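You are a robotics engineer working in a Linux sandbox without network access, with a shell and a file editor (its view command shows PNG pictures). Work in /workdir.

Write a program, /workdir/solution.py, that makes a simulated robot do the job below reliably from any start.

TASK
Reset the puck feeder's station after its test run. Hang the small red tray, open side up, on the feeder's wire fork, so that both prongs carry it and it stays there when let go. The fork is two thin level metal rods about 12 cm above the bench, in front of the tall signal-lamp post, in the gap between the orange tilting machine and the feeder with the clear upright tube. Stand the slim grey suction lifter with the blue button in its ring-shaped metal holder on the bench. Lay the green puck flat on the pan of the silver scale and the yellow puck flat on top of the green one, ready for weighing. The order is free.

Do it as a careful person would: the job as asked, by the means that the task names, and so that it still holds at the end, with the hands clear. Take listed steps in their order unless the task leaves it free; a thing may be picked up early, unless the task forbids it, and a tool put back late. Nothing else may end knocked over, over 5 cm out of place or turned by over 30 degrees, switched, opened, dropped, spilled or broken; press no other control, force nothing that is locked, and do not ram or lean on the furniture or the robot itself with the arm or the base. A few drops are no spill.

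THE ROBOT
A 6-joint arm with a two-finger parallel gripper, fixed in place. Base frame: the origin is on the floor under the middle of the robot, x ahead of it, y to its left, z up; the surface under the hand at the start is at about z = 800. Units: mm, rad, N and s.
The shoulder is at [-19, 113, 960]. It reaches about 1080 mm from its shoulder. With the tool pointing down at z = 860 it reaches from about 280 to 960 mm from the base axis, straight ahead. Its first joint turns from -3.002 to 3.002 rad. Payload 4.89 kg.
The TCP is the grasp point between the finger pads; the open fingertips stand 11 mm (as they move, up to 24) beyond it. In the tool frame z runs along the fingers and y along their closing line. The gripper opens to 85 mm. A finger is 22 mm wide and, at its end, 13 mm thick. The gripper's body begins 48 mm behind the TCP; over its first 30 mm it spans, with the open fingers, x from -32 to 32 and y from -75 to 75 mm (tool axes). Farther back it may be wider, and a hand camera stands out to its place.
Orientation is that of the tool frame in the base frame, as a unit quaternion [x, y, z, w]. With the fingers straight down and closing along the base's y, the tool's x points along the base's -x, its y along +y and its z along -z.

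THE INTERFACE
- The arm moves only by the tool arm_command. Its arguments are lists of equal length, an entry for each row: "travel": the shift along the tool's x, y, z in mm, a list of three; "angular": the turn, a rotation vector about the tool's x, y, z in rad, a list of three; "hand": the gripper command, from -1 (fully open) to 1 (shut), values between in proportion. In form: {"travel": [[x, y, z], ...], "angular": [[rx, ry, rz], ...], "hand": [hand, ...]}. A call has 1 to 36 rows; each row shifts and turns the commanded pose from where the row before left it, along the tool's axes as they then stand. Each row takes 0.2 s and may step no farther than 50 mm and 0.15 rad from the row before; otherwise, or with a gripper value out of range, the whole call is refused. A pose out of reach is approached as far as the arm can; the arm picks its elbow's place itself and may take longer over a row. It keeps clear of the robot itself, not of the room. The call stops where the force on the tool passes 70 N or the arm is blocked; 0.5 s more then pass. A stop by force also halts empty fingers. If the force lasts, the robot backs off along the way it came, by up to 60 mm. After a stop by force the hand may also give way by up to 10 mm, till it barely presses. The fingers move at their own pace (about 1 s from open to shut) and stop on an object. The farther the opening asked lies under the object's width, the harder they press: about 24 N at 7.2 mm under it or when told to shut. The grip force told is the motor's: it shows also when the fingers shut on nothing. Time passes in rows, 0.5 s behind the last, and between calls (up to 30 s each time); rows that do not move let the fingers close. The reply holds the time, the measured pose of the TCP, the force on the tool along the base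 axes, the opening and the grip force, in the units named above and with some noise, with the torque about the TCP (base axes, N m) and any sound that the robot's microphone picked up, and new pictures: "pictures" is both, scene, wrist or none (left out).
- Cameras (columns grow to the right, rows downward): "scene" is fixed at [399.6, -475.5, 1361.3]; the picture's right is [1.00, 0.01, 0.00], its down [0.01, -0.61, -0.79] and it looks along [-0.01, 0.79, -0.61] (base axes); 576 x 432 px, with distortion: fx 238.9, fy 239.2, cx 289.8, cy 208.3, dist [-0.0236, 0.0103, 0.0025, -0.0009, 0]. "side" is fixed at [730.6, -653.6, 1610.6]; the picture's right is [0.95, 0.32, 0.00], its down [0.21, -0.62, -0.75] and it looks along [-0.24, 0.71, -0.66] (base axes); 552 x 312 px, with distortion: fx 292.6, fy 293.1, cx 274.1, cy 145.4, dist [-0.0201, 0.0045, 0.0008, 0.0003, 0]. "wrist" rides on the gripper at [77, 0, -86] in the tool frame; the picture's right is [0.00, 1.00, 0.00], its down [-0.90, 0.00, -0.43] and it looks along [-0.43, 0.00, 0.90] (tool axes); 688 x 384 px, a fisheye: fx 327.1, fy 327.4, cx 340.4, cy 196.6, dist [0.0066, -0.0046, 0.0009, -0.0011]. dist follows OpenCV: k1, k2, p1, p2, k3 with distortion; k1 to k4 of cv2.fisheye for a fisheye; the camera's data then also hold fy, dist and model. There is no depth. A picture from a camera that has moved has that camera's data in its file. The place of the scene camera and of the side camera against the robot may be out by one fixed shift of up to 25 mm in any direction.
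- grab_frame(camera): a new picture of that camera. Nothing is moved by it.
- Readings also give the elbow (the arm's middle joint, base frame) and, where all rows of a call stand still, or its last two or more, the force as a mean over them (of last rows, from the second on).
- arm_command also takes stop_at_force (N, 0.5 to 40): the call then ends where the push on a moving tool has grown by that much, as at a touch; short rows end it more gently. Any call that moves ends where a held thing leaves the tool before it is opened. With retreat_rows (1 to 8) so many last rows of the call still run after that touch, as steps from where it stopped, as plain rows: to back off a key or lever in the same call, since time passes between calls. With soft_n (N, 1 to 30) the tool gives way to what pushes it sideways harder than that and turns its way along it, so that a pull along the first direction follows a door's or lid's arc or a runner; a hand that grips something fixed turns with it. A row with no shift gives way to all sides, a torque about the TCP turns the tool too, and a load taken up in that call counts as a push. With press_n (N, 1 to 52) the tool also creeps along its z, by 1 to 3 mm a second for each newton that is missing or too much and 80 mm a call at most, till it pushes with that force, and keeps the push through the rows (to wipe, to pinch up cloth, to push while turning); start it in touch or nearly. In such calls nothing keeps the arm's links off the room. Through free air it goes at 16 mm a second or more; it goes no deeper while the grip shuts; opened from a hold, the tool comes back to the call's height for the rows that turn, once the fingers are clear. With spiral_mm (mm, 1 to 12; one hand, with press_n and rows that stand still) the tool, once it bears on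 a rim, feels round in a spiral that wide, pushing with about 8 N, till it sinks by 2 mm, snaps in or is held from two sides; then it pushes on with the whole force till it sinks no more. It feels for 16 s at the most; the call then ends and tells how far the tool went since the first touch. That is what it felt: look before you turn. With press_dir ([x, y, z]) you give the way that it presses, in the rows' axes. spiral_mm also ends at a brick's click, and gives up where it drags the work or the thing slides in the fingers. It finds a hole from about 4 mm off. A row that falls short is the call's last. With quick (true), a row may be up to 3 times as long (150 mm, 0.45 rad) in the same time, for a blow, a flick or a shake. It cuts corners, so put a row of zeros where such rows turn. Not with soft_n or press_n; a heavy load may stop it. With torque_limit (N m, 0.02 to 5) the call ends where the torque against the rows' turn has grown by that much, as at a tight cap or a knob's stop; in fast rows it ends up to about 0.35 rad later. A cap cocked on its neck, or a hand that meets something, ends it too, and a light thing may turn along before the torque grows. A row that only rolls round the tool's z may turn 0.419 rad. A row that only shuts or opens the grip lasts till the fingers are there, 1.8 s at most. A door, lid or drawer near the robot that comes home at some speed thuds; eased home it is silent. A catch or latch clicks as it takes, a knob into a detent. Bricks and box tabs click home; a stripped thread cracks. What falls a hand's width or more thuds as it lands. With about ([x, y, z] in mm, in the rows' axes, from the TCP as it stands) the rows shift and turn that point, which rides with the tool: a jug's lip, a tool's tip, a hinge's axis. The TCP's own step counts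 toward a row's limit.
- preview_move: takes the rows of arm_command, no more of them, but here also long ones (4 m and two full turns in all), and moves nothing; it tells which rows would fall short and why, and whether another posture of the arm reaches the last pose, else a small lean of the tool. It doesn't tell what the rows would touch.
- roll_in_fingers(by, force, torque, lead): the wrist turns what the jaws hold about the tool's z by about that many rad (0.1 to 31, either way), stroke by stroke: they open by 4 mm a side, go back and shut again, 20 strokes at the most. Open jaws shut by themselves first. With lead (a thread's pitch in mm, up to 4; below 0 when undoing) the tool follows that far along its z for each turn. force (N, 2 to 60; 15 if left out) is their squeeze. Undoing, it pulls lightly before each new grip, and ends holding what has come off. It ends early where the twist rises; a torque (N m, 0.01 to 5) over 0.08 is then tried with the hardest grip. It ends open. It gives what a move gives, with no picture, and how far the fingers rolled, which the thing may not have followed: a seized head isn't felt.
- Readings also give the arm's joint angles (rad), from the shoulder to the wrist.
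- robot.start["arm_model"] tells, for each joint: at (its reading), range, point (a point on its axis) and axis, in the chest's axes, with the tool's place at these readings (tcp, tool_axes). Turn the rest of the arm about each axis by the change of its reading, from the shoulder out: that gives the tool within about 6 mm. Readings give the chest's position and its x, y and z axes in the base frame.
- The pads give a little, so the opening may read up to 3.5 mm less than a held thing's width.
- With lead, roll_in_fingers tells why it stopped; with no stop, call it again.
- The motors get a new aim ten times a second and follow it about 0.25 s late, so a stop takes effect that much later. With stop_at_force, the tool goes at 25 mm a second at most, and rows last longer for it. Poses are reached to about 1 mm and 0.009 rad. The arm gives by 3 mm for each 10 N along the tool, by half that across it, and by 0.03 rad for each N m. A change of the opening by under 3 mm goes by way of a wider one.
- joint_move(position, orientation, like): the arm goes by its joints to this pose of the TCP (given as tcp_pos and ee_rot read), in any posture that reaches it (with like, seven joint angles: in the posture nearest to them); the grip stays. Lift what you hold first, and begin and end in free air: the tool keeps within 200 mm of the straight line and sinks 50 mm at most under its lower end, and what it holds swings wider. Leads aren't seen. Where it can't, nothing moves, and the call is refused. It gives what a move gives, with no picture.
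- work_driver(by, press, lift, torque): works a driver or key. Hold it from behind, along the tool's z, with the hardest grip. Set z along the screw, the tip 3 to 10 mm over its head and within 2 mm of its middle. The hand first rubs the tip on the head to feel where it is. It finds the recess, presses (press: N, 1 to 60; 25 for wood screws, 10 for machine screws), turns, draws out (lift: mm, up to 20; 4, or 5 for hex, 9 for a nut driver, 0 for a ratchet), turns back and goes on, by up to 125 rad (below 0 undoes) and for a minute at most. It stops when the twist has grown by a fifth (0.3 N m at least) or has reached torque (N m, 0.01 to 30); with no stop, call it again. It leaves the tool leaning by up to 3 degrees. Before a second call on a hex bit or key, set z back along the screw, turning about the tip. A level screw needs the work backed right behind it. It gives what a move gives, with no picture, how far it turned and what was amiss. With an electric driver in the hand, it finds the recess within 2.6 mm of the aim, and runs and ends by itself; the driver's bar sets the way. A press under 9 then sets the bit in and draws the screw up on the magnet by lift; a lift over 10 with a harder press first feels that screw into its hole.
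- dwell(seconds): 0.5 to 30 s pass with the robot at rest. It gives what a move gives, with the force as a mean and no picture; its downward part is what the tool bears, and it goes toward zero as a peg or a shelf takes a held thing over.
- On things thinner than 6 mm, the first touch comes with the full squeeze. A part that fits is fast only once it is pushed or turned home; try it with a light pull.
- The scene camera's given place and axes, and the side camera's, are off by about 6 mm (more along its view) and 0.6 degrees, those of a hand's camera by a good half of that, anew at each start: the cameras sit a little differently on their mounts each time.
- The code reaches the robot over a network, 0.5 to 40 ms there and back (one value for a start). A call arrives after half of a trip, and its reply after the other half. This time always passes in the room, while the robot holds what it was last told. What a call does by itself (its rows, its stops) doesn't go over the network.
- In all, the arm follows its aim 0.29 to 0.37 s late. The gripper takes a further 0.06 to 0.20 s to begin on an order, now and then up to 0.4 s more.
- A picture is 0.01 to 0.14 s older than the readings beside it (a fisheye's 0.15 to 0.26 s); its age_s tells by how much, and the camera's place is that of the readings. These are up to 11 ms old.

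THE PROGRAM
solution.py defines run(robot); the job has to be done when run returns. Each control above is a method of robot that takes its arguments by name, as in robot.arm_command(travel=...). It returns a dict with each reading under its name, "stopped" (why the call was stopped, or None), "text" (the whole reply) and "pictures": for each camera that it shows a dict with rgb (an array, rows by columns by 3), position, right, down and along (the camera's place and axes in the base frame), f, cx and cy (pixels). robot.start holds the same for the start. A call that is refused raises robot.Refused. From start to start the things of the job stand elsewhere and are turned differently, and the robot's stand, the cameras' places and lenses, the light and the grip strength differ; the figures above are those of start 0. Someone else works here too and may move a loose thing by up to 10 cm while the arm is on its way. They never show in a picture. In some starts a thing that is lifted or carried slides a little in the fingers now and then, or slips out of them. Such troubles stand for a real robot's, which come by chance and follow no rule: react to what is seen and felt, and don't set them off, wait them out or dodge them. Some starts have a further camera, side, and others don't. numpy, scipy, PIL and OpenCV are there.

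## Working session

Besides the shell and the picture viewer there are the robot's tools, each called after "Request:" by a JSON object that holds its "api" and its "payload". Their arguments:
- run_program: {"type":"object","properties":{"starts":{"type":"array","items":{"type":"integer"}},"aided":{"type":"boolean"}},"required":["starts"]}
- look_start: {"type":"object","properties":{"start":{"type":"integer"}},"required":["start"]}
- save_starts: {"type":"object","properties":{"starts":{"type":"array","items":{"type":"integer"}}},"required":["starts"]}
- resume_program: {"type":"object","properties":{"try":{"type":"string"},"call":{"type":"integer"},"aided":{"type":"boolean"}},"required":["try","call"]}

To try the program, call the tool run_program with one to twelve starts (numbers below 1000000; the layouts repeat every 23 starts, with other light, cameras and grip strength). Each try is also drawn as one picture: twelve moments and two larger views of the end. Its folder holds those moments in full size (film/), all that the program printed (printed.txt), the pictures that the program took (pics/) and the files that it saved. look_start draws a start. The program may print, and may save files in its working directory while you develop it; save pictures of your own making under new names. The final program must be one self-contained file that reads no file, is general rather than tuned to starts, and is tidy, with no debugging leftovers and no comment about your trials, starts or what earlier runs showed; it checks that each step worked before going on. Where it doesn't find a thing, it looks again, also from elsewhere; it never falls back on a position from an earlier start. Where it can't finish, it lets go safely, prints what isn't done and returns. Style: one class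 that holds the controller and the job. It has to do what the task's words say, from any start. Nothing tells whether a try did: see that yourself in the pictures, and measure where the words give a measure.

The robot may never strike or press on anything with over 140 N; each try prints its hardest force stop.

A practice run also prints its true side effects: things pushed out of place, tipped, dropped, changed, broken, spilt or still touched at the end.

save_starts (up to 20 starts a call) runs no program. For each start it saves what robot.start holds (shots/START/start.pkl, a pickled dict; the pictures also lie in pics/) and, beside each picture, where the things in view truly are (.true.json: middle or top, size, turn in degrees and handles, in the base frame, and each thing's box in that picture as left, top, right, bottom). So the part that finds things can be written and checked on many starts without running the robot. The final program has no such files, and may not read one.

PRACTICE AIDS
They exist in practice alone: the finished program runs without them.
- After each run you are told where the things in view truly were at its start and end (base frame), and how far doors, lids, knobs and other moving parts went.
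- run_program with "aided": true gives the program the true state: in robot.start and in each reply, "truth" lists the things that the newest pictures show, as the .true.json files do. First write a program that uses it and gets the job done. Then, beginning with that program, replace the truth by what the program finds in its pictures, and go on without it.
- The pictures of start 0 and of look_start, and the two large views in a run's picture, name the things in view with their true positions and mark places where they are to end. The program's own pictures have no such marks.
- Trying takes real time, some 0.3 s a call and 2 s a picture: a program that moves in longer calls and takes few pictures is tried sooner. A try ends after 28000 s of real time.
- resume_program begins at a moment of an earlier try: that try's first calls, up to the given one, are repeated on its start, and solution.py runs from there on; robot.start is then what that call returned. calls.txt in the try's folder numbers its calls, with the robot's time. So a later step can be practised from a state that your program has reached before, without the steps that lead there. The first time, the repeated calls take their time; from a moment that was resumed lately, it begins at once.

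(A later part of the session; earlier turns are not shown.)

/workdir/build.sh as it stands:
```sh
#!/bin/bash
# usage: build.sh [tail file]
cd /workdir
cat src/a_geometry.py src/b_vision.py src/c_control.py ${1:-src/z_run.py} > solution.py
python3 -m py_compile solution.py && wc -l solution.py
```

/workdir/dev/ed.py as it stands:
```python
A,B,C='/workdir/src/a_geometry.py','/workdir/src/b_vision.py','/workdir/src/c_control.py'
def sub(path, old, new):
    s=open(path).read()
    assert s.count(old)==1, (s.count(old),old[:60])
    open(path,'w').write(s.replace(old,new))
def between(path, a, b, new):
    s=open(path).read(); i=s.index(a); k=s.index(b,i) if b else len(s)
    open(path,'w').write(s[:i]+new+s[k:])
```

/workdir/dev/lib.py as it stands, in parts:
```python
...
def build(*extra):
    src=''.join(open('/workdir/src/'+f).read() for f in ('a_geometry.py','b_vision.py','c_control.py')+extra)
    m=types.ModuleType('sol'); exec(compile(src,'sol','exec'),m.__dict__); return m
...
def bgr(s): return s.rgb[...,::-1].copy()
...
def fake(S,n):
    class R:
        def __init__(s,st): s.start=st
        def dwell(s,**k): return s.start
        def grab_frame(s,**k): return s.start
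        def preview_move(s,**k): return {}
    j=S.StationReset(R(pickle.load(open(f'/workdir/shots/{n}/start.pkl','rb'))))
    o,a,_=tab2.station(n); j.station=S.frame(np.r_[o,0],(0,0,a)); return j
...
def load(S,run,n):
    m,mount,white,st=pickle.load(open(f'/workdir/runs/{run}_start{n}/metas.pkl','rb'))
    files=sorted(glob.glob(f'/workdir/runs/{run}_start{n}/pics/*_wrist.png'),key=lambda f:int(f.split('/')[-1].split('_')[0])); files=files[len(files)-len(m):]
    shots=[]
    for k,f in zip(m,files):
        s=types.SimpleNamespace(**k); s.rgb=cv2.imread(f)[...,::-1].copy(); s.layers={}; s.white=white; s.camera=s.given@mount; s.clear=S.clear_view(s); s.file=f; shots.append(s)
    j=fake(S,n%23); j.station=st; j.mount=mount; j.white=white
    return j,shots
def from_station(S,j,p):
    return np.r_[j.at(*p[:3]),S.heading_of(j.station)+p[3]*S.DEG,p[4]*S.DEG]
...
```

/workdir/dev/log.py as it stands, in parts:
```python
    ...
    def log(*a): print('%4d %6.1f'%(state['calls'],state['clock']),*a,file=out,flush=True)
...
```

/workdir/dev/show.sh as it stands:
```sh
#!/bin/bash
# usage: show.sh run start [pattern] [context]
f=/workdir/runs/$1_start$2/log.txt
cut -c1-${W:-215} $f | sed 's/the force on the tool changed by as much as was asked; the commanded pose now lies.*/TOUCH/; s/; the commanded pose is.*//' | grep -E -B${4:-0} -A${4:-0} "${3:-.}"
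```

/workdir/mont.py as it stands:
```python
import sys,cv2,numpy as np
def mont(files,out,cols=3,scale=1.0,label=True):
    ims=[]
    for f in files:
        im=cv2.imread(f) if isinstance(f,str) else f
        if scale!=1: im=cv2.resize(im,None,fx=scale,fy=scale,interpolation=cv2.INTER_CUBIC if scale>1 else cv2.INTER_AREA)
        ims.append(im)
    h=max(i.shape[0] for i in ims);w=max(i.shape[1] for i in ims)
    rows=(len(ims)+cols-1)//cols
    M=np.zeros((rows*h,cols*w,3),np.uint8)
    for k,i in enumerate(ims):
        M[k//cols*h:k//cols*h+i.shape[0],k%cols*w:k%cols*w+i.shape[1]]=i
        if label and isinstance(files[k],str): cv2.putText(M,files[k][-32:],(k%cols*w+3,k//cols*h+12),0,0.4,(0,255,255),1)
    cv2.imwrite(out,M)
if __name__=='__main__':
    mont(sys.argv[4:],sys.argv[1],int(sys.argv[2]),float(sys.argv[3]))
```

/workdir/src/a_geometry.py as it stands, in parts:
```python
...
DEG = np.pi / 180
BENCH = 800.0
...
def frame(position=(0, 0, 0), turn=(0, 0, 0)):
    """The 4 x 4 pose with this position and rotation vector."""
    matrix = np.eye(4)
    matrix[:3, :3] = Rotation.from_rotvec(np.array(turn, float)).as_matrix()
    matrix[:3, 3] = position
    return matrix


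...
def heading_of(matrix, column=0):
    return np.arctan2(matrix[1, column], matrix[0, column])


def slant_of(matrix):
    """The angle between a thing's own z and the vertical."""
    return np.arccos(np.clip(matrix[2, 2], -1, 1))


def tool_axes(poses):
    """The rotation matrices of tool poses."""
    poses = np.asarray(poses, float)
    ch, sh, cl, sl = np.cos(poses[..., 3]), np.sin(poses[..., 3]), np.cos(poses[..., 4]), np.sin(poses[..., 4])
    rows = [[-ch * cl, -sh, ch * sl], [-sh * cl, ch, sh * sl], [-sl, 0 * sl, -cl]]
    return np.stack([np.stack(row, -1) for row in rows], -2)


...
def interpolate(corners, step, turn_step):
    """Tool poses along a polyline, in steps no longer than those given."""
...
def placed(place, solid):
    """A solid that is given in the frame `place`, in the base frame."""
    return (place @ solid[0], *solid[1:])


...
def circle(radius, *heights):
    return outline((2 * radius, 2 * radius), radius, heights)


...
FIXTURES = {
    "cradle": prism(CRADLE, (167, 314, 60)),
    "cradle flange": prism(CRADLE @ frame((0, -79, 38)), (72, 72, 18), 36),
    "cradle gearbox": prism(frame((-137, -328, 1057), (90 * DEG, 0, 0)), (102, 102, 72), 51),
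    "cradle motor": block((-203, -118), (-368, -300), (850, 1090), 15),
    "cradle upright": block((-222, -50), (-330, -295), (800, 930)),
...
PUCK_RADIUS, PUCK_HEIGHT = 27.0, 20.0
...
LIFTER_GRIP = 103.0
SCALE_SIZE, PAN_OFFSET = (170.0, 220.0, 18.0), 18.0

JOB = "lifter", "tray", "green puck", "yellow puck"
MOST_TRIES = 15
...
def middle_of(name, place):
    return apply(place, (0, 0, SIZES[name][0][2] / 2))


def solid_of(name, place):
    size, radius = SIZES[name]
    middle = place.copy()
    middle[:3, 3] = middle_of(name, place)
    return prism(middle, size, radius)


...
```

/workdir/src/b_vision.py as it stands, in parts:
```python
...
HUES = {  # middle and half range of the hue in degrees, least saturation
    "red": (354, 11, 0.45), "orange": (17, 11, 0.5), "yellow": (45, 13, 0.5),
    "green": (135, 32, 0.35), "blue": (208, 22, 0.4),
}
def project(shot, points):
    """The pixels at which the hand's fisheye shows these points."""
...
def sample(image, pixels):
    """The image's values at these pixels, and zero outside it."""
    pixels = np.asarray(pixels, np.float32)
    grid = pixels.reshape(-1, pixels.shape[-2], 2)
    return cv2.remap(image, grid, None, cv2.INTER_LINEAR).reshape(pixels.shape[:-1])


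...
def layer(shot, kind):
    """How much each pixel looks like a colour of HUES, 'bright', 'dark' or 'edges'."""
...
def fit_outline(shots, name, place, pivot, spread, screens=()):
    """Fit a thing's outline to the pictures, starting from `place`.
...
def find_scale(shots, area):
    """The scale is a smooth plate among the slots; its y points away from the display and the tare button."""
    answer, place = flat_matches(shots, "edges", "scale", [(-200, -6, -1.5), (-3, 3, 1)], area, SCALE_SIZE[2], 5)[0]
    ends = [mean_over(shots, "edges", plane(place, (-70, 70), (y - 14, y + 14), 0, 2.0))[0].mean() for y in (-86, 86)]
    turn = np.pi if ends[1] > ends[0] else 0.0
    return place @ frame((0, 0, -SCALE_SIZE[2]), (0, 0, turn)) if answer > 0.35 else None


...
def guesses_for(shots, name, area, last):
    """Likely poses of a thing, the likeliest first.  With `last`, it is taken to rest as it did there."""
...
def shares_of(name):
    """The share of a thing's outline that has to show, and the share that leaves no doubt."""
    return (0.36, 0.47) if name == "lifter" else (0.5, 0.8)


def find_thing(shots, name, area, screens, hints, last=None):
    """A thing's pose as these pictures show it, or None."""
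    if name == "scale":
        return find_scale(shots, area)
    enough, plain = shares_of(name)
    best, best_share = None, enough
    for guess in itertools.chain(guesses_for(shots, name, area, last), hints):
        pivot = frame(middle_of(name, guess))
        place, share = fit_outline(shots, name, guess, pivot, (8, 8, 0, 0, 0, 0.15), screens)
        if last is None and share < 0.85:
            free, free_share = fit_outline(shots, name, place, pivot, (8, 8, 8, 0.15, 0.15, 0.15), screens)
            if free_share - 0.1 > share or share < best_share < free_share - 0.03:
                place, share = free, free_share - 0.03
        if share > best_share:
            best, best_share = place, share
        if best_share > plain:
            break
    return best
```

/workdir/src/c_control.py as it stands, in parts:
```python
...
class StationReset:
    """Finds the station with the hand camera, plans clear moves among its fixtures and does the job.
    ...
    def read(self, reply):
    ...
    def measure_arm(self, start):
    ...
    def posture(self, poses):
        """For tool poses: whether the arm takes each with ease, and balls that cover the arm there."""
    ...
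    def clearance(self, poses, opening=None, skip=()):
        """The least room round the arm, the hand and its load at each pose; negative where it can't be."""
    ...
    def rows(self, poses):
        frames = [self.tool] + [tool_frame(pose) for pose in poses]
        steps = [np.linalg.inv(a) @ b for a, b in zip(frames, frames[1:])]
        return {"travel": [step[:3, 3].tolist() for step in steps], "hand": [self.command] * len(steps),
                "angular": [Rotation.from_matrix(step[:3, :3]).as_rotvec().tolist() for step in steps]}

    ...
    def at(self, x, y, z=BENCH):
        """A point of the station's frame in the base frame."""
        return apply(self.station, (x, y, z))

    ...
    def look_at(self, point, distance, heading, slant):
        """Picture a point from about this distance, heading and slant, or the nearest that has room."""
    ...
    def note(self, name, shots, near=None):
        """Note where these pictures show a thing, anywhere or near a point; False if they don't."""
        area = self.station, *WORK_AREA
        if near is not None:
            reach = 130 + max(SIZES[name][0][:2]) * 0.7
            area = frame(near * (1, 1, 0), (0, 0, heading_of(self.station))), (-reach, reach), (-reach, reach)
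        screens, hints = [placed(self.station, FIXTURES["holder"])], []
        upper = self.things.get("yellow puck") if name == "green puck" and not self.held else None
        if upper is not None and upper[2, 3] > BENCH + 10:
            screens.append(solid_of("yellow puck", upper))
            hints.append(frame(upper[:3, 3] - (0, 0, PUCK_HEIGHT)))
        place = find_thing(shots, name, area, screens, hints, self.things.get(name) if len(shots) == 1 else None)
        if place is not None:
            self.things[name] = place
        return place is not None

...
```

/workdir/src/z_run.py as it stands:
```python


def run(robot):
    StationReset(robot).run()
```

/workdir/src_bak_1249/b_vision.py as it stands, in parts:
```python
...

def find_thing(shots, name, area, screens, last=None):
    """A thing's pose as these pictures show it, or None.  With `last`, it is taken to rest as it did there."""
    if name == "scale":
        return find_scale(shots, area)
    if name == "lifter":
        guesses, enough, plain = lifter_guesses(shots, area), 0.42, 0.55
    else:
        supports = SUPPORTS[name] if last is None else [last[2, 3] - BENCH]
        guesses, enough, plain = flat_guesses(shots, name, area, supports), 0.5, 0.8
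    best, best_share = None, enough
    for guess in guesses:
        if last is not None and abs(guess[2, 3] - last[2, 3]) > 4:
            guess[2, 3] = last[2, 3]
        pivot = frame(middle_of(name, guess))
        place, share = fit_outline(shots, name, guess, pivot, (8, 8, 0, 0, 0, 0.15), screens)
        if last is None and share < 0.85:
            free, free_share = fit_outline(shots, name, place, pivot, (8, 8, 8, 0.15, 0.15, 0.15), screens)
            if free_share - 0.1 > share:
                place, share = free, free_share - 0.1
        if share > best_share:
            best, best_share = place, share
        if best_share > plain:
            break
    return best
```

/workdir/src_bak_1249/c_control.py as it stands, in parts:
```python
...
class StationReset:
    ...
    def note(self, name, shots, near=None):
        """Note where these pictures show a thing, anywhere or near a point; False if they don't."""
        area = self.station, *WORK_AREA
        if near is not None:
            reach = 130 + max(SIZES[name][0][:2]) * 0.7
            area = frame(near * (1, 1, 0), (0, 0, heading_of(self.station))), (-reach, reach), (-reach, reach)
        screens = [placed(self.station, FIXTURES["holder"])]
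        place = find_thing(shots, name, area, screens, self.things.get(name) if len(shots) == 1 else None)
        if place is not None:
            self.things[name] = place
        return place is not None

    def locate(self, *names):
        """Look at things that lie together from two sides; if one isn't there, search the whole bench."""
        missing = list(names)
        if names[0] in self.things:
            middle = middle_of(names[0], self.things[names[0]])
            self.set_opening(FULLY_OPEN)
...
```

```bash
cd /workdir && sed -i 's/| grep -E -B${4:-0} -A${4:-0} "${3:-.}"/| grep -E --no-group-separator -B${4:-0} -A${4:-0} "${3:-.}"/' dev/show.sh; for n in 100 101 102 103 104 105 106 107 108 109; do echo == $n; W=120 dev/show.sh 019 $n "note (green|yellow)" | awk '{ if ($9-$7==1) print}' | tail -3; done
cat > /tmp/t.py <<'E'
import sys,re; sys.path.insert(0,'dev')
from lib import *
S=build(); ims=[]
for n in (100,102,105,106,107,108):
    j,sh=load(S,'019',n)
    l=[l for l in open(f'runs/019_start{n}/log.txt') if 'note green' in l and 'NOT' in l][0]
    a,b=map(int,re.search(r'pics (\d+) - (\d+)',l).groups()); print(n,l[:90])
    m=j.things if 0 else sh[b].things; m=S.middle_of('yellow puck',m['yellow puck'])
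    for s in sh[a:a+2]:
        p=S.project(s,m).astype(int); im=np.pad(bgr(s),((60,60),(60,60),(0,0)))[p[1]:p[1]+120,p[0]:p[0]+120]; ims.append(im)
mont(ims,'/tmp/m.png',6,2.0)
E
python3 /tmp/t.py
```

```text
== 100
 670  689.4 note yellow puck pics 103 - 104 shares [0.96] at [390.8 -64.8 848. ] slant 0.0
 679  696.3 note yellow puck pics 105 - 106 shares [0.97] at [390.9 -64.7 848. ] slant 0.0
 690  704.2 note green puck pics 107 - 108 shares [0.31, 0.33] NOT FOUND
== 101
 256  305.0 note green puck pics 42 - 43 shares [0.36, 0.38] NOT FOUND
 426  489.9 note green puck pics 77 - 78 shares [0.87] at [396.9 -87.6 828. ] slant 0.0
 457  526.1 note yellow puck pics 82 - 83 shares [1.0] at [395.2 -88.5 848. ] slant 0.0
== 102
 351  418.4 note yellow puck pics 52 - 53 shares [1.0] at [ 343.6 -144.5  848. ] slant 0.0
 360  426.8 note yellow puck pics 54 - 55 shares [1.0] at [ 343.6 -144.5  848. ] slant 0.0
 369  433.5 note green puck pics 56 - 57 shares [0.09, 0.09] NOT FOUND
== 103
 403  474.6 note green puck pics 69 - 70 shares [0.39, 0.66, 0.64, 0.67, 0.52, 0.67] at [ 344.1 -377.6  830.2] slant 10.
 446  518.2 note green puck pics 76 - 77 shares [0.41, 0.71, 0.69, 0.7, 0.52, 0.71] at [ 345.4 -377.3  828. ] slant 0.0
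 481  558.0 note yellow puck pics 81 - 82 shares [1.0] at [ 346.  -376.1  848. ] slant 0.0
== 104
 274  317.4 note green puck pics 44 - 45 shares [0.34, 0.34] NOT FOUND
 387  439.6 note green puck pics 65 - 66 shares [0.99] at [353.9 127.3 828. ] slant 0.0
 427  484.2 note yellow puck pics 71 - 72 shares [1.0] at [353.1 127.8 848. ] slant 0.0
== 105
 340  411.6 note yellow puck pics 52 - 53 shares [0.98] at [ 328.3 -366.9  848. ] slant 0.0
 349  418.4 note yellow puck pics 54 - 55 shares [0.98] at [ 328.  -366.9  848. ] slant 0.0
 358  425.2 note green puck pics 56 - 57 shares [0.18, 0.18] NOT FOUND
== 106
 238  286.0 note yellow puck pics 36 - 37 shares [1.0] at [ 266.  -290.3  848. ] slant 0.0
 247  292.6 note yellow puck pics 38 - 39 shares [0.99] at [ 266.5 -290.6  848. ] slant 0.0
 256  299.4 note green puck pics 40 - 41 shares [0.0, 0.0] NOT FOUND
== 107
 344  409.2 note yellow puck pics 56 - 57 shares [1.0] at [345.9 -62.1 848. ] slant 0.0
 353  416.0 note yellow puck pics 58 - 59 shares [0.99] at [345.9 -62.2 848. ] slant 0.0
 362  422.9 note green puck pics 60 - 61 shares [0.0, 0.0] NOT FOUND
== 108
 263  325.5 note yellow puck pics 43 - 44 shares [0.99] at [ 356.1 -121.1  848. ] slant 0.0
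 272  332.7 note yellow puck pics 45 - 46 shares [0.98] at [ 356.  -121.2  848. ] slant 0.0
 281  339.8 note green puck pics 47 - 48 shares [0.32, 0.32] NOT FOUND
== 109
 215  254.4 note green puck pics 31 - 32 shares [0.98] at [252.9 231.7 828. ] slant 0.0
 292  345.3 note yellow puck pics 39 - 40 shares [1.0] at [252.8 232.9 848. ] slant 0.0
100  690  704.2 note green puck pics 107 - 108 shares [0.31, 0.33] NOT FOUND

102  369  433.5 note green puck pics 56 - 57 shares [0.09, 0.09] NOT FOUND

105  358  425.2 note green puck pics 56 - 57 shares [0.18, 0.18] NOT FOUND

106  256  299.4 note green puck pics 40 - 41 shares [0.0, 0.0] NOT FOUND

107  362  422.9 note green puck pics 60 - 61 shares [0.0, 0.0] NOT FOUND

108  281  339.8 note green puck pics 47 - 48 shares [0.32, 0.32] NOT FOUND
```

View /tmp/m.png

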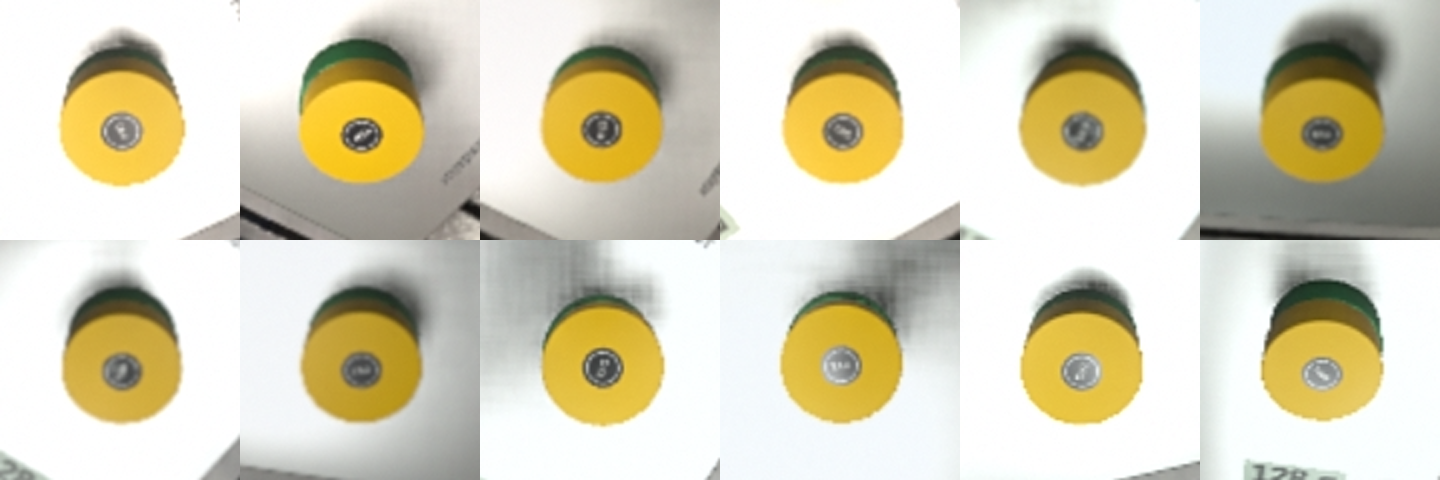

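```bash
cd /workdir && W=170 dev/show.sh 019 109 | grep -v preview | sed -n '53,80p'; echo; W=170 dev/show.sh 019 103 | grep -v preview | grep -A40 "yellow puck slipped" | grep -vE "note (tray|scale|block|lifter)"; echo;  W=170 dev/show.sh 019 101 | grep -v preview | grep -B6 -A50 "missed the green" | grep -E "green|TROUBLE|BAD" | head -20
```

```text
 250  305.3 note yellow puck pics 36 - 36 shares [0.98] at [415.2 704.6 810.2] slant 0.0
 259  318.3 picked [ 178.9 -400.5  861.3  -59.8    0. ] w 53.6 F [-0.2, -0.8, -0.6] 24.1 bias [ 0.6  1.8 -0.6] [-0.3 -0.7  0. ] share 0.87
 263  324.5 grip yellow puck pic 38 shares 1 [0.95] 0.95
 263  324.5      moved [ 0.2 -0.  16.2] [ 0.2 -1.6  0. ] at [295.7 220.8 862.2] slant 1.7 | before: at [295.6 220.9 878.4] slant 0.1
 263  324.5 note green puck pics 38 - 38 shares [0.88] at [252.8 231.7 828. ] slant 0.0
 269  332.5 lower True dz -0.1 [-268.3 -620.1  876.7  -59.8   -1.5] F [-0.3, -0.3, 0.3]
 271  336.9 released [-267.6 -622.2  936.7  -59.8   -1.5]
 292  345.3 note yellow puck pics 39 - 40 shares [1.0] at [252.8 232.9 848. ] slant 0.0
 317  348.3 TROUBLE no clear way for the arm [-263.  -619.  1058.9    5.2   -5.1] ['locate', 'look_at', 'travel']
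 343  355.3 TROUBLE no clear way for the arm [-261.9 -617.7 1040.7    5.2   -4.7] ['locate', 'look_at', 'travel']
 353  367.9 note tray pics 43 - 44 shares [0.76, 0.9] at [  9.8 855.  944.1] slant 0.7
 362  378.2 note lifter pics 45 - 46 shares [0.69, 0.69] at [641.6 401.7 872.5] slant 0.0
 367  383.0 END cpu 15 pics 48

 356  427.2 TROUBLE the yellow puck slipped out of the fingers [-258.2 -650.9  866.    74.9   -0.1] ['bring', 'deliver', 'travel', 'follow', 'send', 'read']
 366  438.5 note yellow puck pics 62 - 63 shares [0.98] at [ 354.  -235.5  810. ] slant 0.0
 375  446.1 note green puck pics 64 - 65 shares [0.41, 0.69, 0.68, 0.69, 0.52, 0.69] at [ 345.1 -377.9  828. ] slant 0.0
 375  446.1 PICK yellow puck True
 380  450.3 note yellow puck pics 66 - 66 shares [0.99] at [ 355.1 -235.9  810. ] slant 0.0
 382  454.9    ! arm_command [355.2, -235.7, 833.8] F [-1.1, 0.1, 2.0] w 76.1 stopped in row 9: the force on the tool changed by as much as was asked; the commanded pose 
 384  456.8 TROUBLE the fingers missed the yellow puck [-254.8 -639.7  898.6  -75.4    0.3] ['bring', 'pick', 'pick']
 394  467.1 note yellow puck pics 67 - 68 shares [0.96] at [ 414.7 -234.8  810. ] slant 0.0
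 403  474.6 note green puck pics 69 - 70 shares [0.39, 0.66, 0.64, 0.67, 0.52, 0.67] at [ 344.1 -377.6  830.2] slant 10.8
 412  481.8 PICK green puck True
 417  485.3 note green puck pics 73 - 73 shares [0.9] at [ 344.4 -377.6  830.4] slant 0.0
 427  500.0 picked [-266.8 -782.2  881.   -14.9    0.3] w 53.8 F [-0.3, 0.7, -0.5] 42.3 bias [0.  0.8 2.4] [ 0.1 -2.3  0. ] share 0.95
 431  501.9 grip green puck pic 75 shares 1 [1.0] 1.0
 431  501.9      moved [-0.6 -0.2  1.6] [-0.1 -2.4  0. ] at [ 345.4 -377.4  854.6] slant 2.4 | before: at [ 344.4 -376.9  856.2] slant 0.0
 435  506.2 lower True dz 1.8 [-266.4 -782.   844.7  -14.9   -2.7] F [0.0, -0.2, 0.6]
 437  510.5 released [-264.6 -782.3  905.4  -14.9   -2.7]
 446  518.2 note green puck pics 76 - 77 shares [0.41, 0.71, 0.69, 0.7, 0.52, 0.71] at [ 345.4 -377.3  828. ] slant 0.0
 446  518.2 PICK yellow puck True
 451  522.5 note yellow puck pics 78 - 78 shares [0.98] at [ 415.  -235.1  810. ] slant 0.0
 460  534.8 picked [-195.7 -639.3  860.3  -75.    -0.1] w 53.5 F [0.1, 0.7, -0.8] 43.3 bias [ 0.3  0.6 -0.1] [ 0.1 -0.9 -0. ] share 0.91
 464  538.5 grip yellow puck pic 80 shares 1 [0.94] 0.94
 464  538.5      moved [-0.9  0.1  1.8] [ 0.  -2.5  0. ] at [ 358.2 -422.6  874.6] slant 2.8 | before: at [ 357.7 -421.2  876.4] slant 0.3
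 464  538.5 note green puck pics 80 - 80 shares [0.91] at [ 345.5 -377.8  828. ] slant 0.0
 470  546.1 lower True dz -0.8 [-265.8 -782.   862.8  -75.    -2.6] F [0.8, 0.3, -0.2]
 472  550.3 released [-265.2 -783.3  922.5  -75.    -2.6]
 481  558.0 note yellow puck pics 81 - 82 shares [1.0] at [ 346.  -376.1  848. ] slant 0.0
 486  563.0 END cpu 15 pics 84

 135  161.6 PICK green puck True
 140  167.8 note green puck pics 25 - 25 shares [0.9] at [792.9 202.5 810. ] slant 0.0
 144  175.9 BAD GRIP w 0.0 0.75 [0. 0. 0.]
 146  179.1 TROUBLE the fingers missed the green puck [ 131.3 -353.1  898.4   30.     0.1] ['bring', 'pick', 'pick']
 156  189.3 note green puck pics 26 - 27 shares [0.97] at [777.7 150.2 810. ] slant 0.0
 165  198.8 PICK green puck True
 170  204.6 note green puck pics 30 - 30 shares [0.9] at [777.4 150.2 810. ] slant 0.0
 186  226.3 grip green puck pic 32 shares 1 [0.94] 0.94
 203  244.7 note green puck pics 33 - 34 shares [0.92] at [394.9 -88.5 828. ] slant 0.0
 221  271.7 note green puck pics 37 - 37 shares [1.0] at [395.1 -88.5 828. ] slant 0.0
 256  305.0 note green puck pics 42 - 43 shares [0.36, 0.38] NOT FOUND
 285  335.4 note green puck pics 44 - 50 shares [0.29, 0.51, 0.34, 0.47] NOT FOUND
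 318  366.3 note green puck pics 51 - 58 shares [0.0, 0.0] NOT FOUND
 318  366.3 TROUBLE the green puck was not found [  49.7 -549.4 1115.5    0.2  -17.1] ['locate']
 366  420.6 note green puck pics 63 - 69 shares [0.29, 0.56, 0.33, 0.5] at [394.3 -89.5 822.4] slant 7.0
 400  460.5 PICK green puck True
 405  464.8 note green puck pics 75 - 75 shares [0.63] at [397.6 -91.4 822.4] slant 0.0
 414  476.3 BAD GRIP w 54.1 0.4939759036144578 [2.2 1.1 2.3]
 416  479.3 TROUBLE the fingers missed the green puck [-264.  -646.4  907.4  -60.3    0. ] ['bring', 'pick', 'pick']
 426  489.9 note green puck pics 77 - 78 shares [0.87] at [396.9 -87.6 828. ] slant 0.0
```

```bash
cd /workdir && cat > /tmp/t.py <<'E'
import sys,re; sys.path.insert(0,'dev')
from lib import *
S=build(); ims=[]
j,sh=load(S,'019',103)
for k in (64,65,69,70,76,77):
    s=sh[k]; m=np.array([345,-377.5,828.]); p=S.project(s,m).astype(int)
    ims.append(np.pad(bgr(s),((60,60),(60,60),(0,0)))[p[1]:p[1]+120,p[0]:p[0]+120])
for k in (64,65,69,70,76,77):
    s=sh[k]; p=S.project(s,m).astype(int); g=(S.layer(s,'green')*255).astype(np.uint8)
    ims.append(np.pad(np.dstack([g]*3),((60,60),(60,60),(0,0)))[p[1]:p[1]+120,p[0]:p[0]+120])
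mont(ims,'/tmp/m.png',6,2.0)
E
python3 /tmp/t.py
```

```text
(no output)
```

View /tmp/m.png

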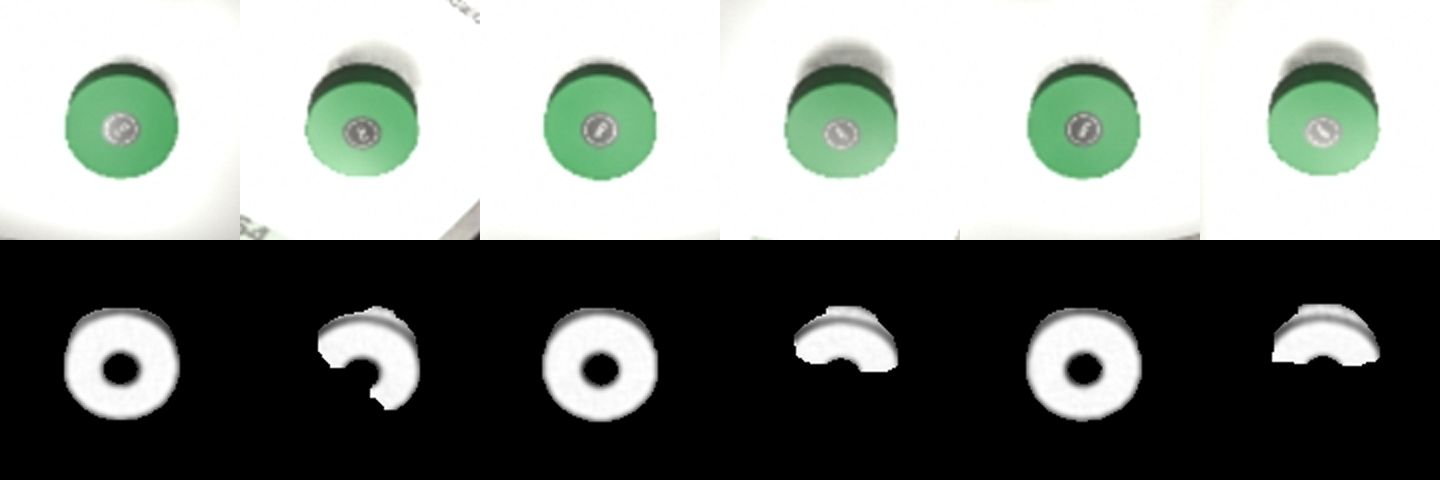

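```bash
cd /workdir && cat > /tmp/t.py <<'E'
import sys,re; sys.path.insert(0,'dev')
from lib import *
S=build(); np.set_printoptions(suppress=True,precision=2,linewidth=200)
res={k:[] for k in('green puck','yellow puck','tray')}
for n in range(100,110):
    j,sh=load(S,'019',n)
    for l in open(f'runs/019_start{n}/log.txt'):
        m=re.search(r'note (green puck|yellow puck|tray) pics (\d+) - (\d+) shares \[(.*?)\] at',l)
        if not m: continue
        name,a,b=m[1],int(m[2]),int(m[3])
        if b-a>1 or b+1>=len(sh): continue
        xyz=np.array(l.split(' at [')[1].split(']')[0].split(),float)
        for s in sh[a:b+1]:
            if s.held: continue
            pts=xyz+(S.circle(20,10) if name!='tray' else S.circle(25,-15))
            p=S.project(s,pts); ok=S.sample(s.clear,p)>0.9
            if ok.sum()<30: continue
            hsv=cv2.cvtColor(cv2.GaussianBlur(s.rgb.astype(np.float32)/s.white,(0,0),0.6),cv2.COLOR_RGB2HSV)
            q=p[ok].round().astype(int); v=hsv[q[:,1],q[:,0]]; h=(v[:,0]+60)%360-60
            res[name].append((n,s.n,np.percentile(h,10),np.percentile(h,90),np.percentile(v[:,1],10),np.median(v[:,2])))
for k,v in res.items():
    v=np.array(v); print(k,len(v),'hue lo',np.percentile(v[:,2],(0,5,50)),'hue hi',np.percentile(v[:,3],(50,95,100)),'sat',np.percentile(v[:,4],(0,2,10,50)),'val',np.percentile(v[:,5],(0,50,100)))
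    print(v[np.argsort(v[:,4])[:5]])
E
python3 /tmp/t.py
```

```text
green puck 102 hue lo [135.97 136.96 137.97] hue hi [139.77 140.8  141.07] sat [0.24 0.28 0.33 0.4 ] val [0.68 1.   1.24]
[[105.    41.   136.49 140.01   0.24   1.16]
 [103.    65.   138.11 140.25   0.27   1.22]
 [105.    48.   135.97 138.53   0.28   1.11]
 [103.    70.   138.4  140.4    0.28   1.19]
 [103.    77.   138.48 140.33   0.29   1.24]]
yellow puck 79 hue lo [43.68 45.36 46.66] hue hi [47.64 49.23 52.86] sat [0.51 0.56 0.62 0.72] val [0.94 1.37 1.53]
[[103.    35.    48.29  52.35   0.51   1.53]
 [101.    83.    46.08  46.83   0.54   1.37]
 [105.    55.    44.91  45.9    0.57   1.35]
 [108.    44.    45.9   46.34   0.58   1.41]
 [101.    72.    45.68  47.04   0.59   1.39]]
tray 70 hue lo [-4.01 -2.47 -1.56] hue hi [-0.8  -0.33 -0.14] sat [0.38 0.51 0.56 0.63] val [0.82 1.04 1.22]
[[101.    18.    -4.01  -0.79   0.38   1.09]
 [105.    18.    -2.38  -1.03   0.5    1.  ]
 [102.    74.    -1.54  -0.94   0.52   1.16]
 [102.    29.    -1.61  -0.82   0.53   1.13]
 [103.    23.    -1.77  -0.95   0.54   1.04]]
```

```bash
cd /workdir && cat > /tmp/p.py <<'E'
import sys; sys.path.insert(0,'dev')
from ed import *
sub(B,'''    "red": (354, 11, 0.45), "orange": (17, 11, 0.5), "yellow": (45, 13, 0.5),
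    "green": (135, 32, 0.35), "blue": (208, 22, 0.4),''','''    "red": (355, 10, 0.35), "orange": (17, 11, 0.5), "yellow": (47, 14, 0.4),
    "green": (138, 24, 0.18), "blue": (208, 22, 0.4),''')
between(B,'def find_thing(',None,'''def find_thing(shots, name, area, screens, last=None):
    """A thing's pose as these pictures show it, or None; a usual rest is preferred to a slanting one."""
    if name == "scale":
        return find_scale(shots, area)
    enough, plain = shares_of(name)
    best, best_score = None, 0.0
    for guess in guesses_for(shots, name, area, last):
        pivot = frame(middle_of(name, guess))
        place, share = fit_outline(shots, name, guess, pivot, (8, 8, 0, 0, 0, 0.15), screens)
        fits = [(place, share, 0.0)]
        if last is None and share < 0.85:
            fits.append((*fit_outline(shots, name, place, pivot, (8, 8, 8, 0.15, 0.15, 0.15), screens), 0.1))
        for place, share, handicap in fits:
            if share > enough and share - handicap > best_score:
                best, best_score = place, share - handicap
        if best_score > plain:
            break
    return best
''')
between(C,'''        screens, hints = [placed''','''        if place is not None:
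            self.things[name] = place''','''        screens = [placed(self.station, FIXTURES["holder"])]
        upper = self.things.get("yellow puck") if name == "green puck" and not self.held else None
        if upper is not None:
            screens.append(solid_of("yellow puck", upper))
        if upper is not None and abs(upper[2, 3] - STACK_HEIGHT) < 5 and slant_of(upper) < 10 * DEG:
            under = frame(upper[:3, 3] - (0, 0, PUCK_HEIGHT))  # what bears the yellow puck there is the green one
            place, share = fit_outline(shots, name, under, under, (8, 8, 0, 0, 0, 0), screens)
            place = place if share > shares_of(name)[0] else under
        else:
            place = find_thing(shots, name, area, screens, self.things.get(name) if len(shots) == 1 else None)
''')
sub(A,'''SCALE_SIZE, PAN_OFFSET = (170.0, 220.0, 18.0), 18.0
''','''SCALE_SIZE, PAN_OFFSET = (170.0, 220.0, 18.0), 18.0
STACK_HEIGHT = BENCH + SCALE_SIZE[2] + PUCK_HEIGHT
''')
E
python3 /tmp/p.py
cat > dev/t_prev.py <<'E'


def run(robot):
    j=StationReset.__new__(StationReset); j.robot=robot; j.held=None; j.command=-1; j.read(robot.start)
    np.set_printoptions(suppress=True,precision=2,linewidth=200)
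    print(j.pose,robot.start['joint angles'])
    for d in [(0,0,0,1.1,0.2),(0,0,0,-1.1,0.2),(-50,-50,0,0,0),(-50,-50,0,0,0.3),(-100,0,0,0,0),(0,-100,0,0,0),(-40,-40,0,0.6,0.2),(-40,-40,0,-0.6,0.2),(-40,-40,-100,0,0),(-40,-40,100,0,0)]:
        r=robot.preview_move(**j.rows(interpolate([j.pose,j.pose+d],10,0.06)[1:])); print(d,str(r.get('would fall short'))[:170])
E
./build.sh dev/t_prev.py
cat > /tmp/t.py <<'E'
import sys,re; sys.path.insert(0,'dev')
from lib import *
S=build(); np.set_printoptions(suppress=True,precision=2,linewidth=200)
j,sh=load(S,'019',109); j.things=sh[41].things; j.pose=from_station(S,j,(-263,-619,1058.9,5.2,-5.1)); j.opening=85
def tr(ways,skip=()):
    for w in ways[:8]:
        p=w[0]; wr=p[:3]-j.arm.hand*S.tool_axes(p)[:,2]-j.arm.base; print(p[:3],p[3:]/S.DEG,'wrist',wr,np.hypot(*wr[:2]),j.clearance(w))
j.travel=tr; j.snap=lambda:0; m=S.middle_of('yellow puck',j.things['yellow puck'])
side = -1 if j.pose[3] > np.arctan2(m[1], m[0]) else 1
print(j.pose,j.arm); j.look_at(m,310,j.pose[3]+side*65*S.DEG,32*S.DEG)
E
python3 /tmp/t.py; sed -n 292,296p runs/019_start109/calls.txt
```

```text
1412 solution.py
[ 256.39  236.38 1058.9     0.88   -0.09] namespace(base=array([ 60.1,   0. , 960.1]), limits=array([[-1.88,  2.97],
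       [-1.66,  1.95],
       [ 0.03,  2.86],
       [-1.15,  4.76],
       [-3.05,  3.05]]), offsets=array([137.97,   7.03, 133.96]), upper=np.float64(424.98268478849724), fore=np.float64(391.9810015545407), link=np.float64(99.93967937302384), hand=np.float64(242.02014243314304))
[ 187.38  250.13 1047.75] [-14.79  15.  ] wrist [ 66.72 266.12 321.43] 274.3545973583686 [27.47]
[ 194.08  266.47 1047.75] [-29.79  15.  ] wrist [ 79.62 297.59 321.43] 308.0539707563442 [40.]
[ 221.91  241.02 1056.47] [-14.79   5.  ] wrist [141.42 246.4  337.46] 284.09963302720297 [40.]
[ 147.67  260.61 1113.48] [-14.79  15.  ] wrist [ 27.01 276.6  387.15] 277.9158866436128 [40.]
[ 204.78  280.52 1047.75] [-44.79  15.  ] wrist [100.22 324.65 321.43] 339.76357903317864 [40.]
[ 220.86  232.75 1056.47] [0.21 5.  ] wrist [139.66 232.67 337.46] 271.3705949595239 [39.79]
[ 225.08  248.73 1056.47] [-29.79   5.  ] wrist [146.67 259.21 337.46] 297.82545122286854 [40.]
[ 164.87  283.19 1032.97] [-29.79  25.  ] wrist [ 16.   334.   292.22] 334.3853089425642 [40.]
292 345.3 s grab_frame
293 346.3 s arm_command
294 346.4 s preview_move
295 347.3 s arm_command
296 348.3 s dwell
```

Request:
{"api": "resume_program", "payload": {"try": "019_start109", "call": 296}}

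```text
start 109: the program ran to its end; ended at 348 s after 10 calls; force stops 0; side effects: none; picture: runs/020_start109/film.png
truly, at the start (base frame, mm): catch tray middle [235.0, 712.0, 817.0], turned -90.0 degrees; tray fork under the feeder outlet top [4.0, 860.0, 925.0], turned 45.0 degrees; suction lifter middle [390.0, 663.0, 864.0], turned 155.0 degrees; lifter holder top [640.0, 400.0, 842.0], turned 45.0 degrees; puck middle [448.0, 728.0, 810.0], turned 1.0 degrees; bench scale pan top [254.0, 234.0, 818.0], turned 45.0 degrees; puck middle [334.0, 856.0, 810.0], turned -140.0 degrees; square block middle [383.0, 352.0, 814.0], turned 56.0 degrees; bench scale tare button middle [366.0, 199.0, 819.0], slid to -0.0 (shut 0.0, open 2.0); square block middle [427.0, 308.0, 814.0], turned 50.0 degrees; bench scale middle [267.0, 221.0, 809.0], turned 45.0 degrees; square block middle [426.0, 395.0, 814.0], turned 42.0 degrees; square block middle [470.0, 351.0, 814.0], turned 37.0 degrees; block tray middle [447.0, 373.0, 808.0], turned 44.0 degrees; square block middle [468.0, 437.0, 814.0], turned 51.0 degrees; square block middle [512.0, 393.0, 814.0], turned 47.0 degrees
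truly, at the end (base frame, mm): catch tray middle [8.0, 856.0, 942.0], turned -131.0 degrees; tray fork under the feeder outlet top [4.0, 860.0, 925.0], turned 45.0 degrees; suction lifter middle [641.0, 402.0, 872.0], turned 162.0 degrees; lifter holder top [640.0, 400.0, 842.0], turned 45.0 degrees; puck middle [253.0, 233.0, 828.0], turned -44.0 degrees; bench scale pan top [254.0, 234.0, 818.0], turned 45.0 degrees; puck middle [252.0, 233.0, 848.0], turned -142.0 degrees; bench scale middle [267.0, 221.0, 809.0], turned 45.0 degrees; bench scale tare button middle [366.0, 199.0, 819.0], slid to -0.0 (shut 0.0, open 2.0); square block middle [383.0, 352.0, 814.0], turned 56.0 degrees; square block middle [427.0, 308.0, 814.0], turned 50.0 degrees; square block middle [426.0, 395.0, 814.0], turned 42.0 degrees; square block middle [470.0, 351.0, 814.0], turned 37.0 degrees; block tray middle [447.0, 373.0, 808.0], turned 44.0 degrees; square block middle [468.0, 437.0, 814.0], turned 51.0 degrees; square block middle [512.0, 393.0, 814.0], turned 47.0 degrees
truly, parts that move: bench scale tare button slides from 0 (shut) to 2 (open) mm: -0 at the start, -0 to -0 on the way, -0 at the end; lifter button slides from 0 (shut) to 2 (open) mm: -0 at the start, -0 to -0 on the way, -0 at the end; orange cradle turns from -45 (shut) to 45 (open) degrees: 41 at the start, 41 to 41 on the way, 41 at the end; pendant feed key slides from 0 (shut) to 2 (open) mm: -0 at the start, -0 to -0 on the way, -0 at the end; scan key slides from 0 (shut) to 2 (open) mm: -0 at the start, -0 to -0 on the way, -0 at the end; mode switch turns from -35 (shut) to 35 (open) degrees: 35 at the start, 35 to 35 on the way, 35 at the end; clear key slides from 0 (shut) to 2 (open) mm: -0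 at the start, -0 to -0 on the way, -0 at the end; pusher slides from 0 (shut) to 78 (open) mm: 0 at the start, 0 to 0 on the way, 0 at the end
[ 256.2   236.   1058.2     0.88   -0.09] [0.457, -0.464, 0.0, 2.119, 1.574, 1.607, -0.417]
(0, 0, 0, 1.1, 0.2) None
(0, 0, 0, -1.1, 0.2) None
(-50, -50, 0, 0, 0) None
(-50, -50, 0, 0, 0.3) None
(-100, 0, 0, 0, 0) row 5, 6, 7, 8, 9, 10 (row 5: the arm would meet the robot's body; short by 11.0 mm and 0.0 rad; no clear posture reaches the last pose from here; it does with the tool t
(0, -100, 0, 0, 0) None
(-40, -40, 0, 0.6, 0.2) None
(-40, -40, 0, -0.6, 0.2) None
(-40, -40, -100, 0, 0) None
(-40, -40, 100, 0, 0) None
```

```bash
cd /workdir && cat > dev/t_prev.py <<'E'


def run(robot):
    import re
    j=StationReset.__new__(StationReset); j.robot=robot; j.held=None; j.command=-1; j.read(robot.start)
    np.set_printoptions(suppress=True,precision=2,linewidth=200)
    import pickle
    j.measure_arm(robot.start) if 'arm_model' in robot.start else print('no model')
    b=j.arm.base
    for z in (900,1100,1270):
      out=[]
      for a in (-70,-45,-20,0,20,40,60,80,100):
        d=np.array([np.cos(a*DEG),np.sin(a*DEG)]); P=lambda r,zz=z,aa=a: np.r_[b[:2]+r*np.array([np.cos(aa*DEG),np.sin(aa*DEG)]),zz,aa*DEG,0]
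        a0=np.arctan2(j.pose[1],j.pose[0])/DEG
        lead=[P(450,1100,x) for x in np.linspace(a0,a,5)]+[P(450)]
        rs=np.arange(440,170,-10); poses=lead+[P(r) for r in rs]
        t=str(robot.preview_move(**j.rows(poses)).get('would fall short')); m=re.search(r'\(row (\d+): (.{0,40})',t)
        out.append((a,int(rs[int(m[1])-7]) if int(m[1])>6 else 'lead',m[2][19:32]) if m else (a,t[:20]))
      print(z,out)
    print(b)
E
./build.sh dev/t_prev.py
```

```text
1424 solution.py
```

Request:
{"api": "run_program", "payload": {"starts": [109], "aided": true}}

```text
start 109: the program ran to its end; ended at 1 s after 27 calls; force stops 0; side effects: none; picture: runs/021_start109/film.png
truly, at the start (base frame, mm): catch tray middle [235.0, 712.0, 817.0], turned -90.0 degrees; tray fork under the feeder outlet top [4.0, 860.0, 925.0], turned 45.0 degrees; suction lifter middle [390.0, 663.0, 864.0], turned 155.0 degrees; lifter holder top [640.0, 400.0, 842.0], turned 45.0 degrees; puck middle [448.0, 728.0, 810.0], turned 1.0 degrees; bench scale pan top [254.0, 234.0, 818.0], turned 45.0 degrees; puck middle [334.0, 856.0, 810.0], turned -140.0 degrees; square block middle [383.0, 352.0, 814.0], turned 56.0 degrees; bench scale tare button middle [366.0, 199.0, 819.0], slid to -0.0 (shut 0.0, open 2.0); square block middle [427.0, 308.0, 814.0], turned 50.0 degrees; bench scale middle [267.0, 221.0, 809.0], turned 45.0 degrees; square block middle [426.0, 395.0, 814.0], turned 42.0 degrees; square block middle [470.0, 351.0, 814.0], turned 37.0 degrees; block tray middle [447.0, 373.0, 808.0], turned 44.0 degrees; square block middle [468.0, 437.0, 814.0], turned 51.0 degrees; square block middle [512.0, 393.0, 814.0], turned 47.0 degrees
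truly, at the end (base frame, mm): catch tray middle [235.0, 712.0, 817.0], turned -90.0 degrees; tray fork under the feeder outlet top [4.0, 860.0, 925.0], turned 45.0 degrees; suction lifter middle [390.0, 663.0, 864.0], turned 155.0 degrees; lifter holder top [640.0, 400.0, 842.0], turned 45.0 degrees; puck middle [448.0, 728.0, 810.0], turned 1.0 degrees; bench scale pan top [254.0, 234.0, 818.0], turned 45.0 degrees; puck middle [334.0, 856.0, 810.0], turned -140.0 degrees; square block middle [383.0, 352.0, 814.0], turned 56.0 degrees; bench scale tare button middle [366.0, 199.0, 819.0], slid to -0.0 (shut 0.0, open 2.0); square block middle [427.0, 308.0, 814.0], turned 50.0 degrees; bench scale middle [267.0, 221.0, 809.0], turned 45.0 degrees; square block middle [426.0, 395.0, 814.0], turned 42.0 degrees; square block middle [470.0, 351.0, 814.0], turned 37.0 degrees; block tray middle [447.0, 373.0, 808.0], turned 44.0 degrees; square block middle [468.0, 437.0, 814.0], turned 51.0 degrees; square block middle [512.0, 393.0, 814.0], turned 47.0 degrees
truly, parts that move: bench scale tare button slides from 0 (shut) to 2 (open) mm: -0 at the start, -0 to -0 on the way, -0 at the end
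900 [(-70, 180, "the robot's b"), (-45, 180, "the robot's b"), (-20, 180, "the robot's b"), (0, 180, "the robot's b"), (20, 180, "the robot's b"), (40, 180, "the robot's b"), (60, 290, "the robot's b"), (80, 320, "the robot's b"), (100, 330, "the robot's b")]
1100 [(-70, 'None'), (-45, 'None'), (-20, 'None'), (0, 'None'), (20, 'None'), (40, 'None'), (60, 370, "the robot's b"), (80, 390, "the robot's b"), (100, 410, "the robot's b")]
1270 [(-70, 390, "the robot's b"), (-45, 250, "the robot's b"), (-20, 'None'), (0, 'None'), (20, 'None'), (40, 'None'), (60, 330, "the robot's b"), (80, 370, "the robot's b"), (100, 380, "the robot's b")]
[ 59.9   0.  959.8]
```

```bash
cd /workdir && cat > /tmp/t.py <<'E'
import sys,re; sys.path.insert(0,'dev')
from lib import *
src=open('src/c_control.py').read()
S=build(); np.set_printoptions(suppress=True,precision=2,linewidth=200)
j=fake(S,109%23); a=j.arm
def jo(b,r,z):
    p=np.r_[a.base[:2]+r*np.array([np.cos(b*S.DEG),np.sin(b*S.DEG)]),z,b*S.DEG,0]
    w=p[:3]-a.hand*S.tool_axes(p)[:,2]-a.base; rad=np.hypot(*w[:2]); sw=np.arctan2(w[1],w[0])-np.arcsin(a.offsets[2]/rad)
    ahead=np.sqrt(rad**2-a.offsets[2]**2)-a.link; above=w[2]
    el=np.arccos((ahead**2+above**2-a.upper**2-a.fore**2)/2/a.upper/a.fore); sh=np.arctan2(ahead,above)-np.arctan2(a.fore*np.sin(el),a.upper+a.fore*np.cos(el))
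    e=a.upper*np.sin(sh)*np.array([np.cos(sw),np.sin(sw)])
    print(b,r,z,'swing %.2f shoulder %.2f elbow %.2f'%(sw,sh,el),'elbow xy',e,'easy',j.posture(p[None])[0])
for b,r,z in [(60,290,900),(80,320,900),(100,330,900),(60,370,1100),(80,390,1100),(100,410,1100),(60,330,1270),(80,370,1270),(100,380,1270),(-70,390,1270),(-45,250,1270),(40,270,1100),(50,290,1100)]: jo(b,r,z)
for n in range(23):
    k=fake(S,n); sc=k.at(-266,-620); print(n,k.arm.base[:2].round(),np.round(S.heading_of(k.station)/S.DEG),end=' | ')
E
python3 /tmp/t.py
```

```text
60 290 900 swing 0.57 shoulder -0.43 elbow 2.55 elbow xy [-149.5  -95.2] easy [ True]
80 320 900 swing 0.96 shoulder -0.32 elbow 2.49 elbow xy [ -75.5  -108.84] easy [ True]
100 330 900 swing 1.33 shoulder -0.28 elbow 2.47 elbow xy [ -28.56 -114.98] easy [ True]
60 370 1100 swing 0.68 shoulder -0.35 elbow 1.97 elbow xy [-114.34  -91.84] easy [ True]
80 390 1100 swing 1.05 shoulder -0.30 elbow 1.93 elbow xy [ -62.62 -108.07] easy [ True]
100 410 1100 swing 1.41 shoulder -0.25 elbow 1.89 elbow xy [ -16.28 -101.96] easy [ True]
60 330 1270 swing 0.63 shoulder -0.38 elbow 1.54 elbow xy [-127.29  -92.65] easy [ True]
80 370 1270 swing 1.03 shoulder -0.29 elbow 1.48 elbow xy [ -61.99 -102.25] easy [ True]
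100 380 1270 swing 1.39 shoulder -0.26 elbow 1.46 elbow xy [ -20.3  -108.03] easy [ True]
-70 390 1270 swing -1.57 shoulder -0.24 elbow 1.45 elbow xy [  0.16 100.21] easy [ True]
-45 250 1270 swing -1.35 shoulder -0.57 elbow 1.62 elbow xy [-50.03 223.86] easy [False]
40 270 1100 swing 0.18 shoulder -0.64 elbow 2.11 elbow xy [-251.15  -45.44] easy [ True]
50 290 1100 swing 0.39 shoulder -0.58 elbow 2.08 elbow xy [-216.01  -89.42] easy [ True]
0 [60.  0.] 0.0 | 1 [60.  0.] 45.0 | 2 [60.  0.] 0.0 | 3 [60.  0.] -45.0 | 4 [60. -0.] -45.0 | 5 [60.  0.] -45.0 | 6 [60.  0.] 0.0 | 7 [60.  0.] -45.0 | 8 [60.  0.] 0.0 | 9 [60. -0.] 0.0 | 10 [60.  0.] 0.0 | 11 [60.  0.] 0.0 | 12 [60. -0.] 45.0 | 13 [60.  0.] -45.0 | 14 [60.  0.] -45.0 | 15 [60.  0.] 0.0 | 16 [60.  0.] 0.0 | 17 [60.  0.] 45.0 | 18 [60.  0.] 0.0 | 19 [60. -0.] 45.0 | 20 [60.  0.] 0.0 | 21 [60.  0.] 0.0 | 22 [60.  0.] 0.0 | 
```

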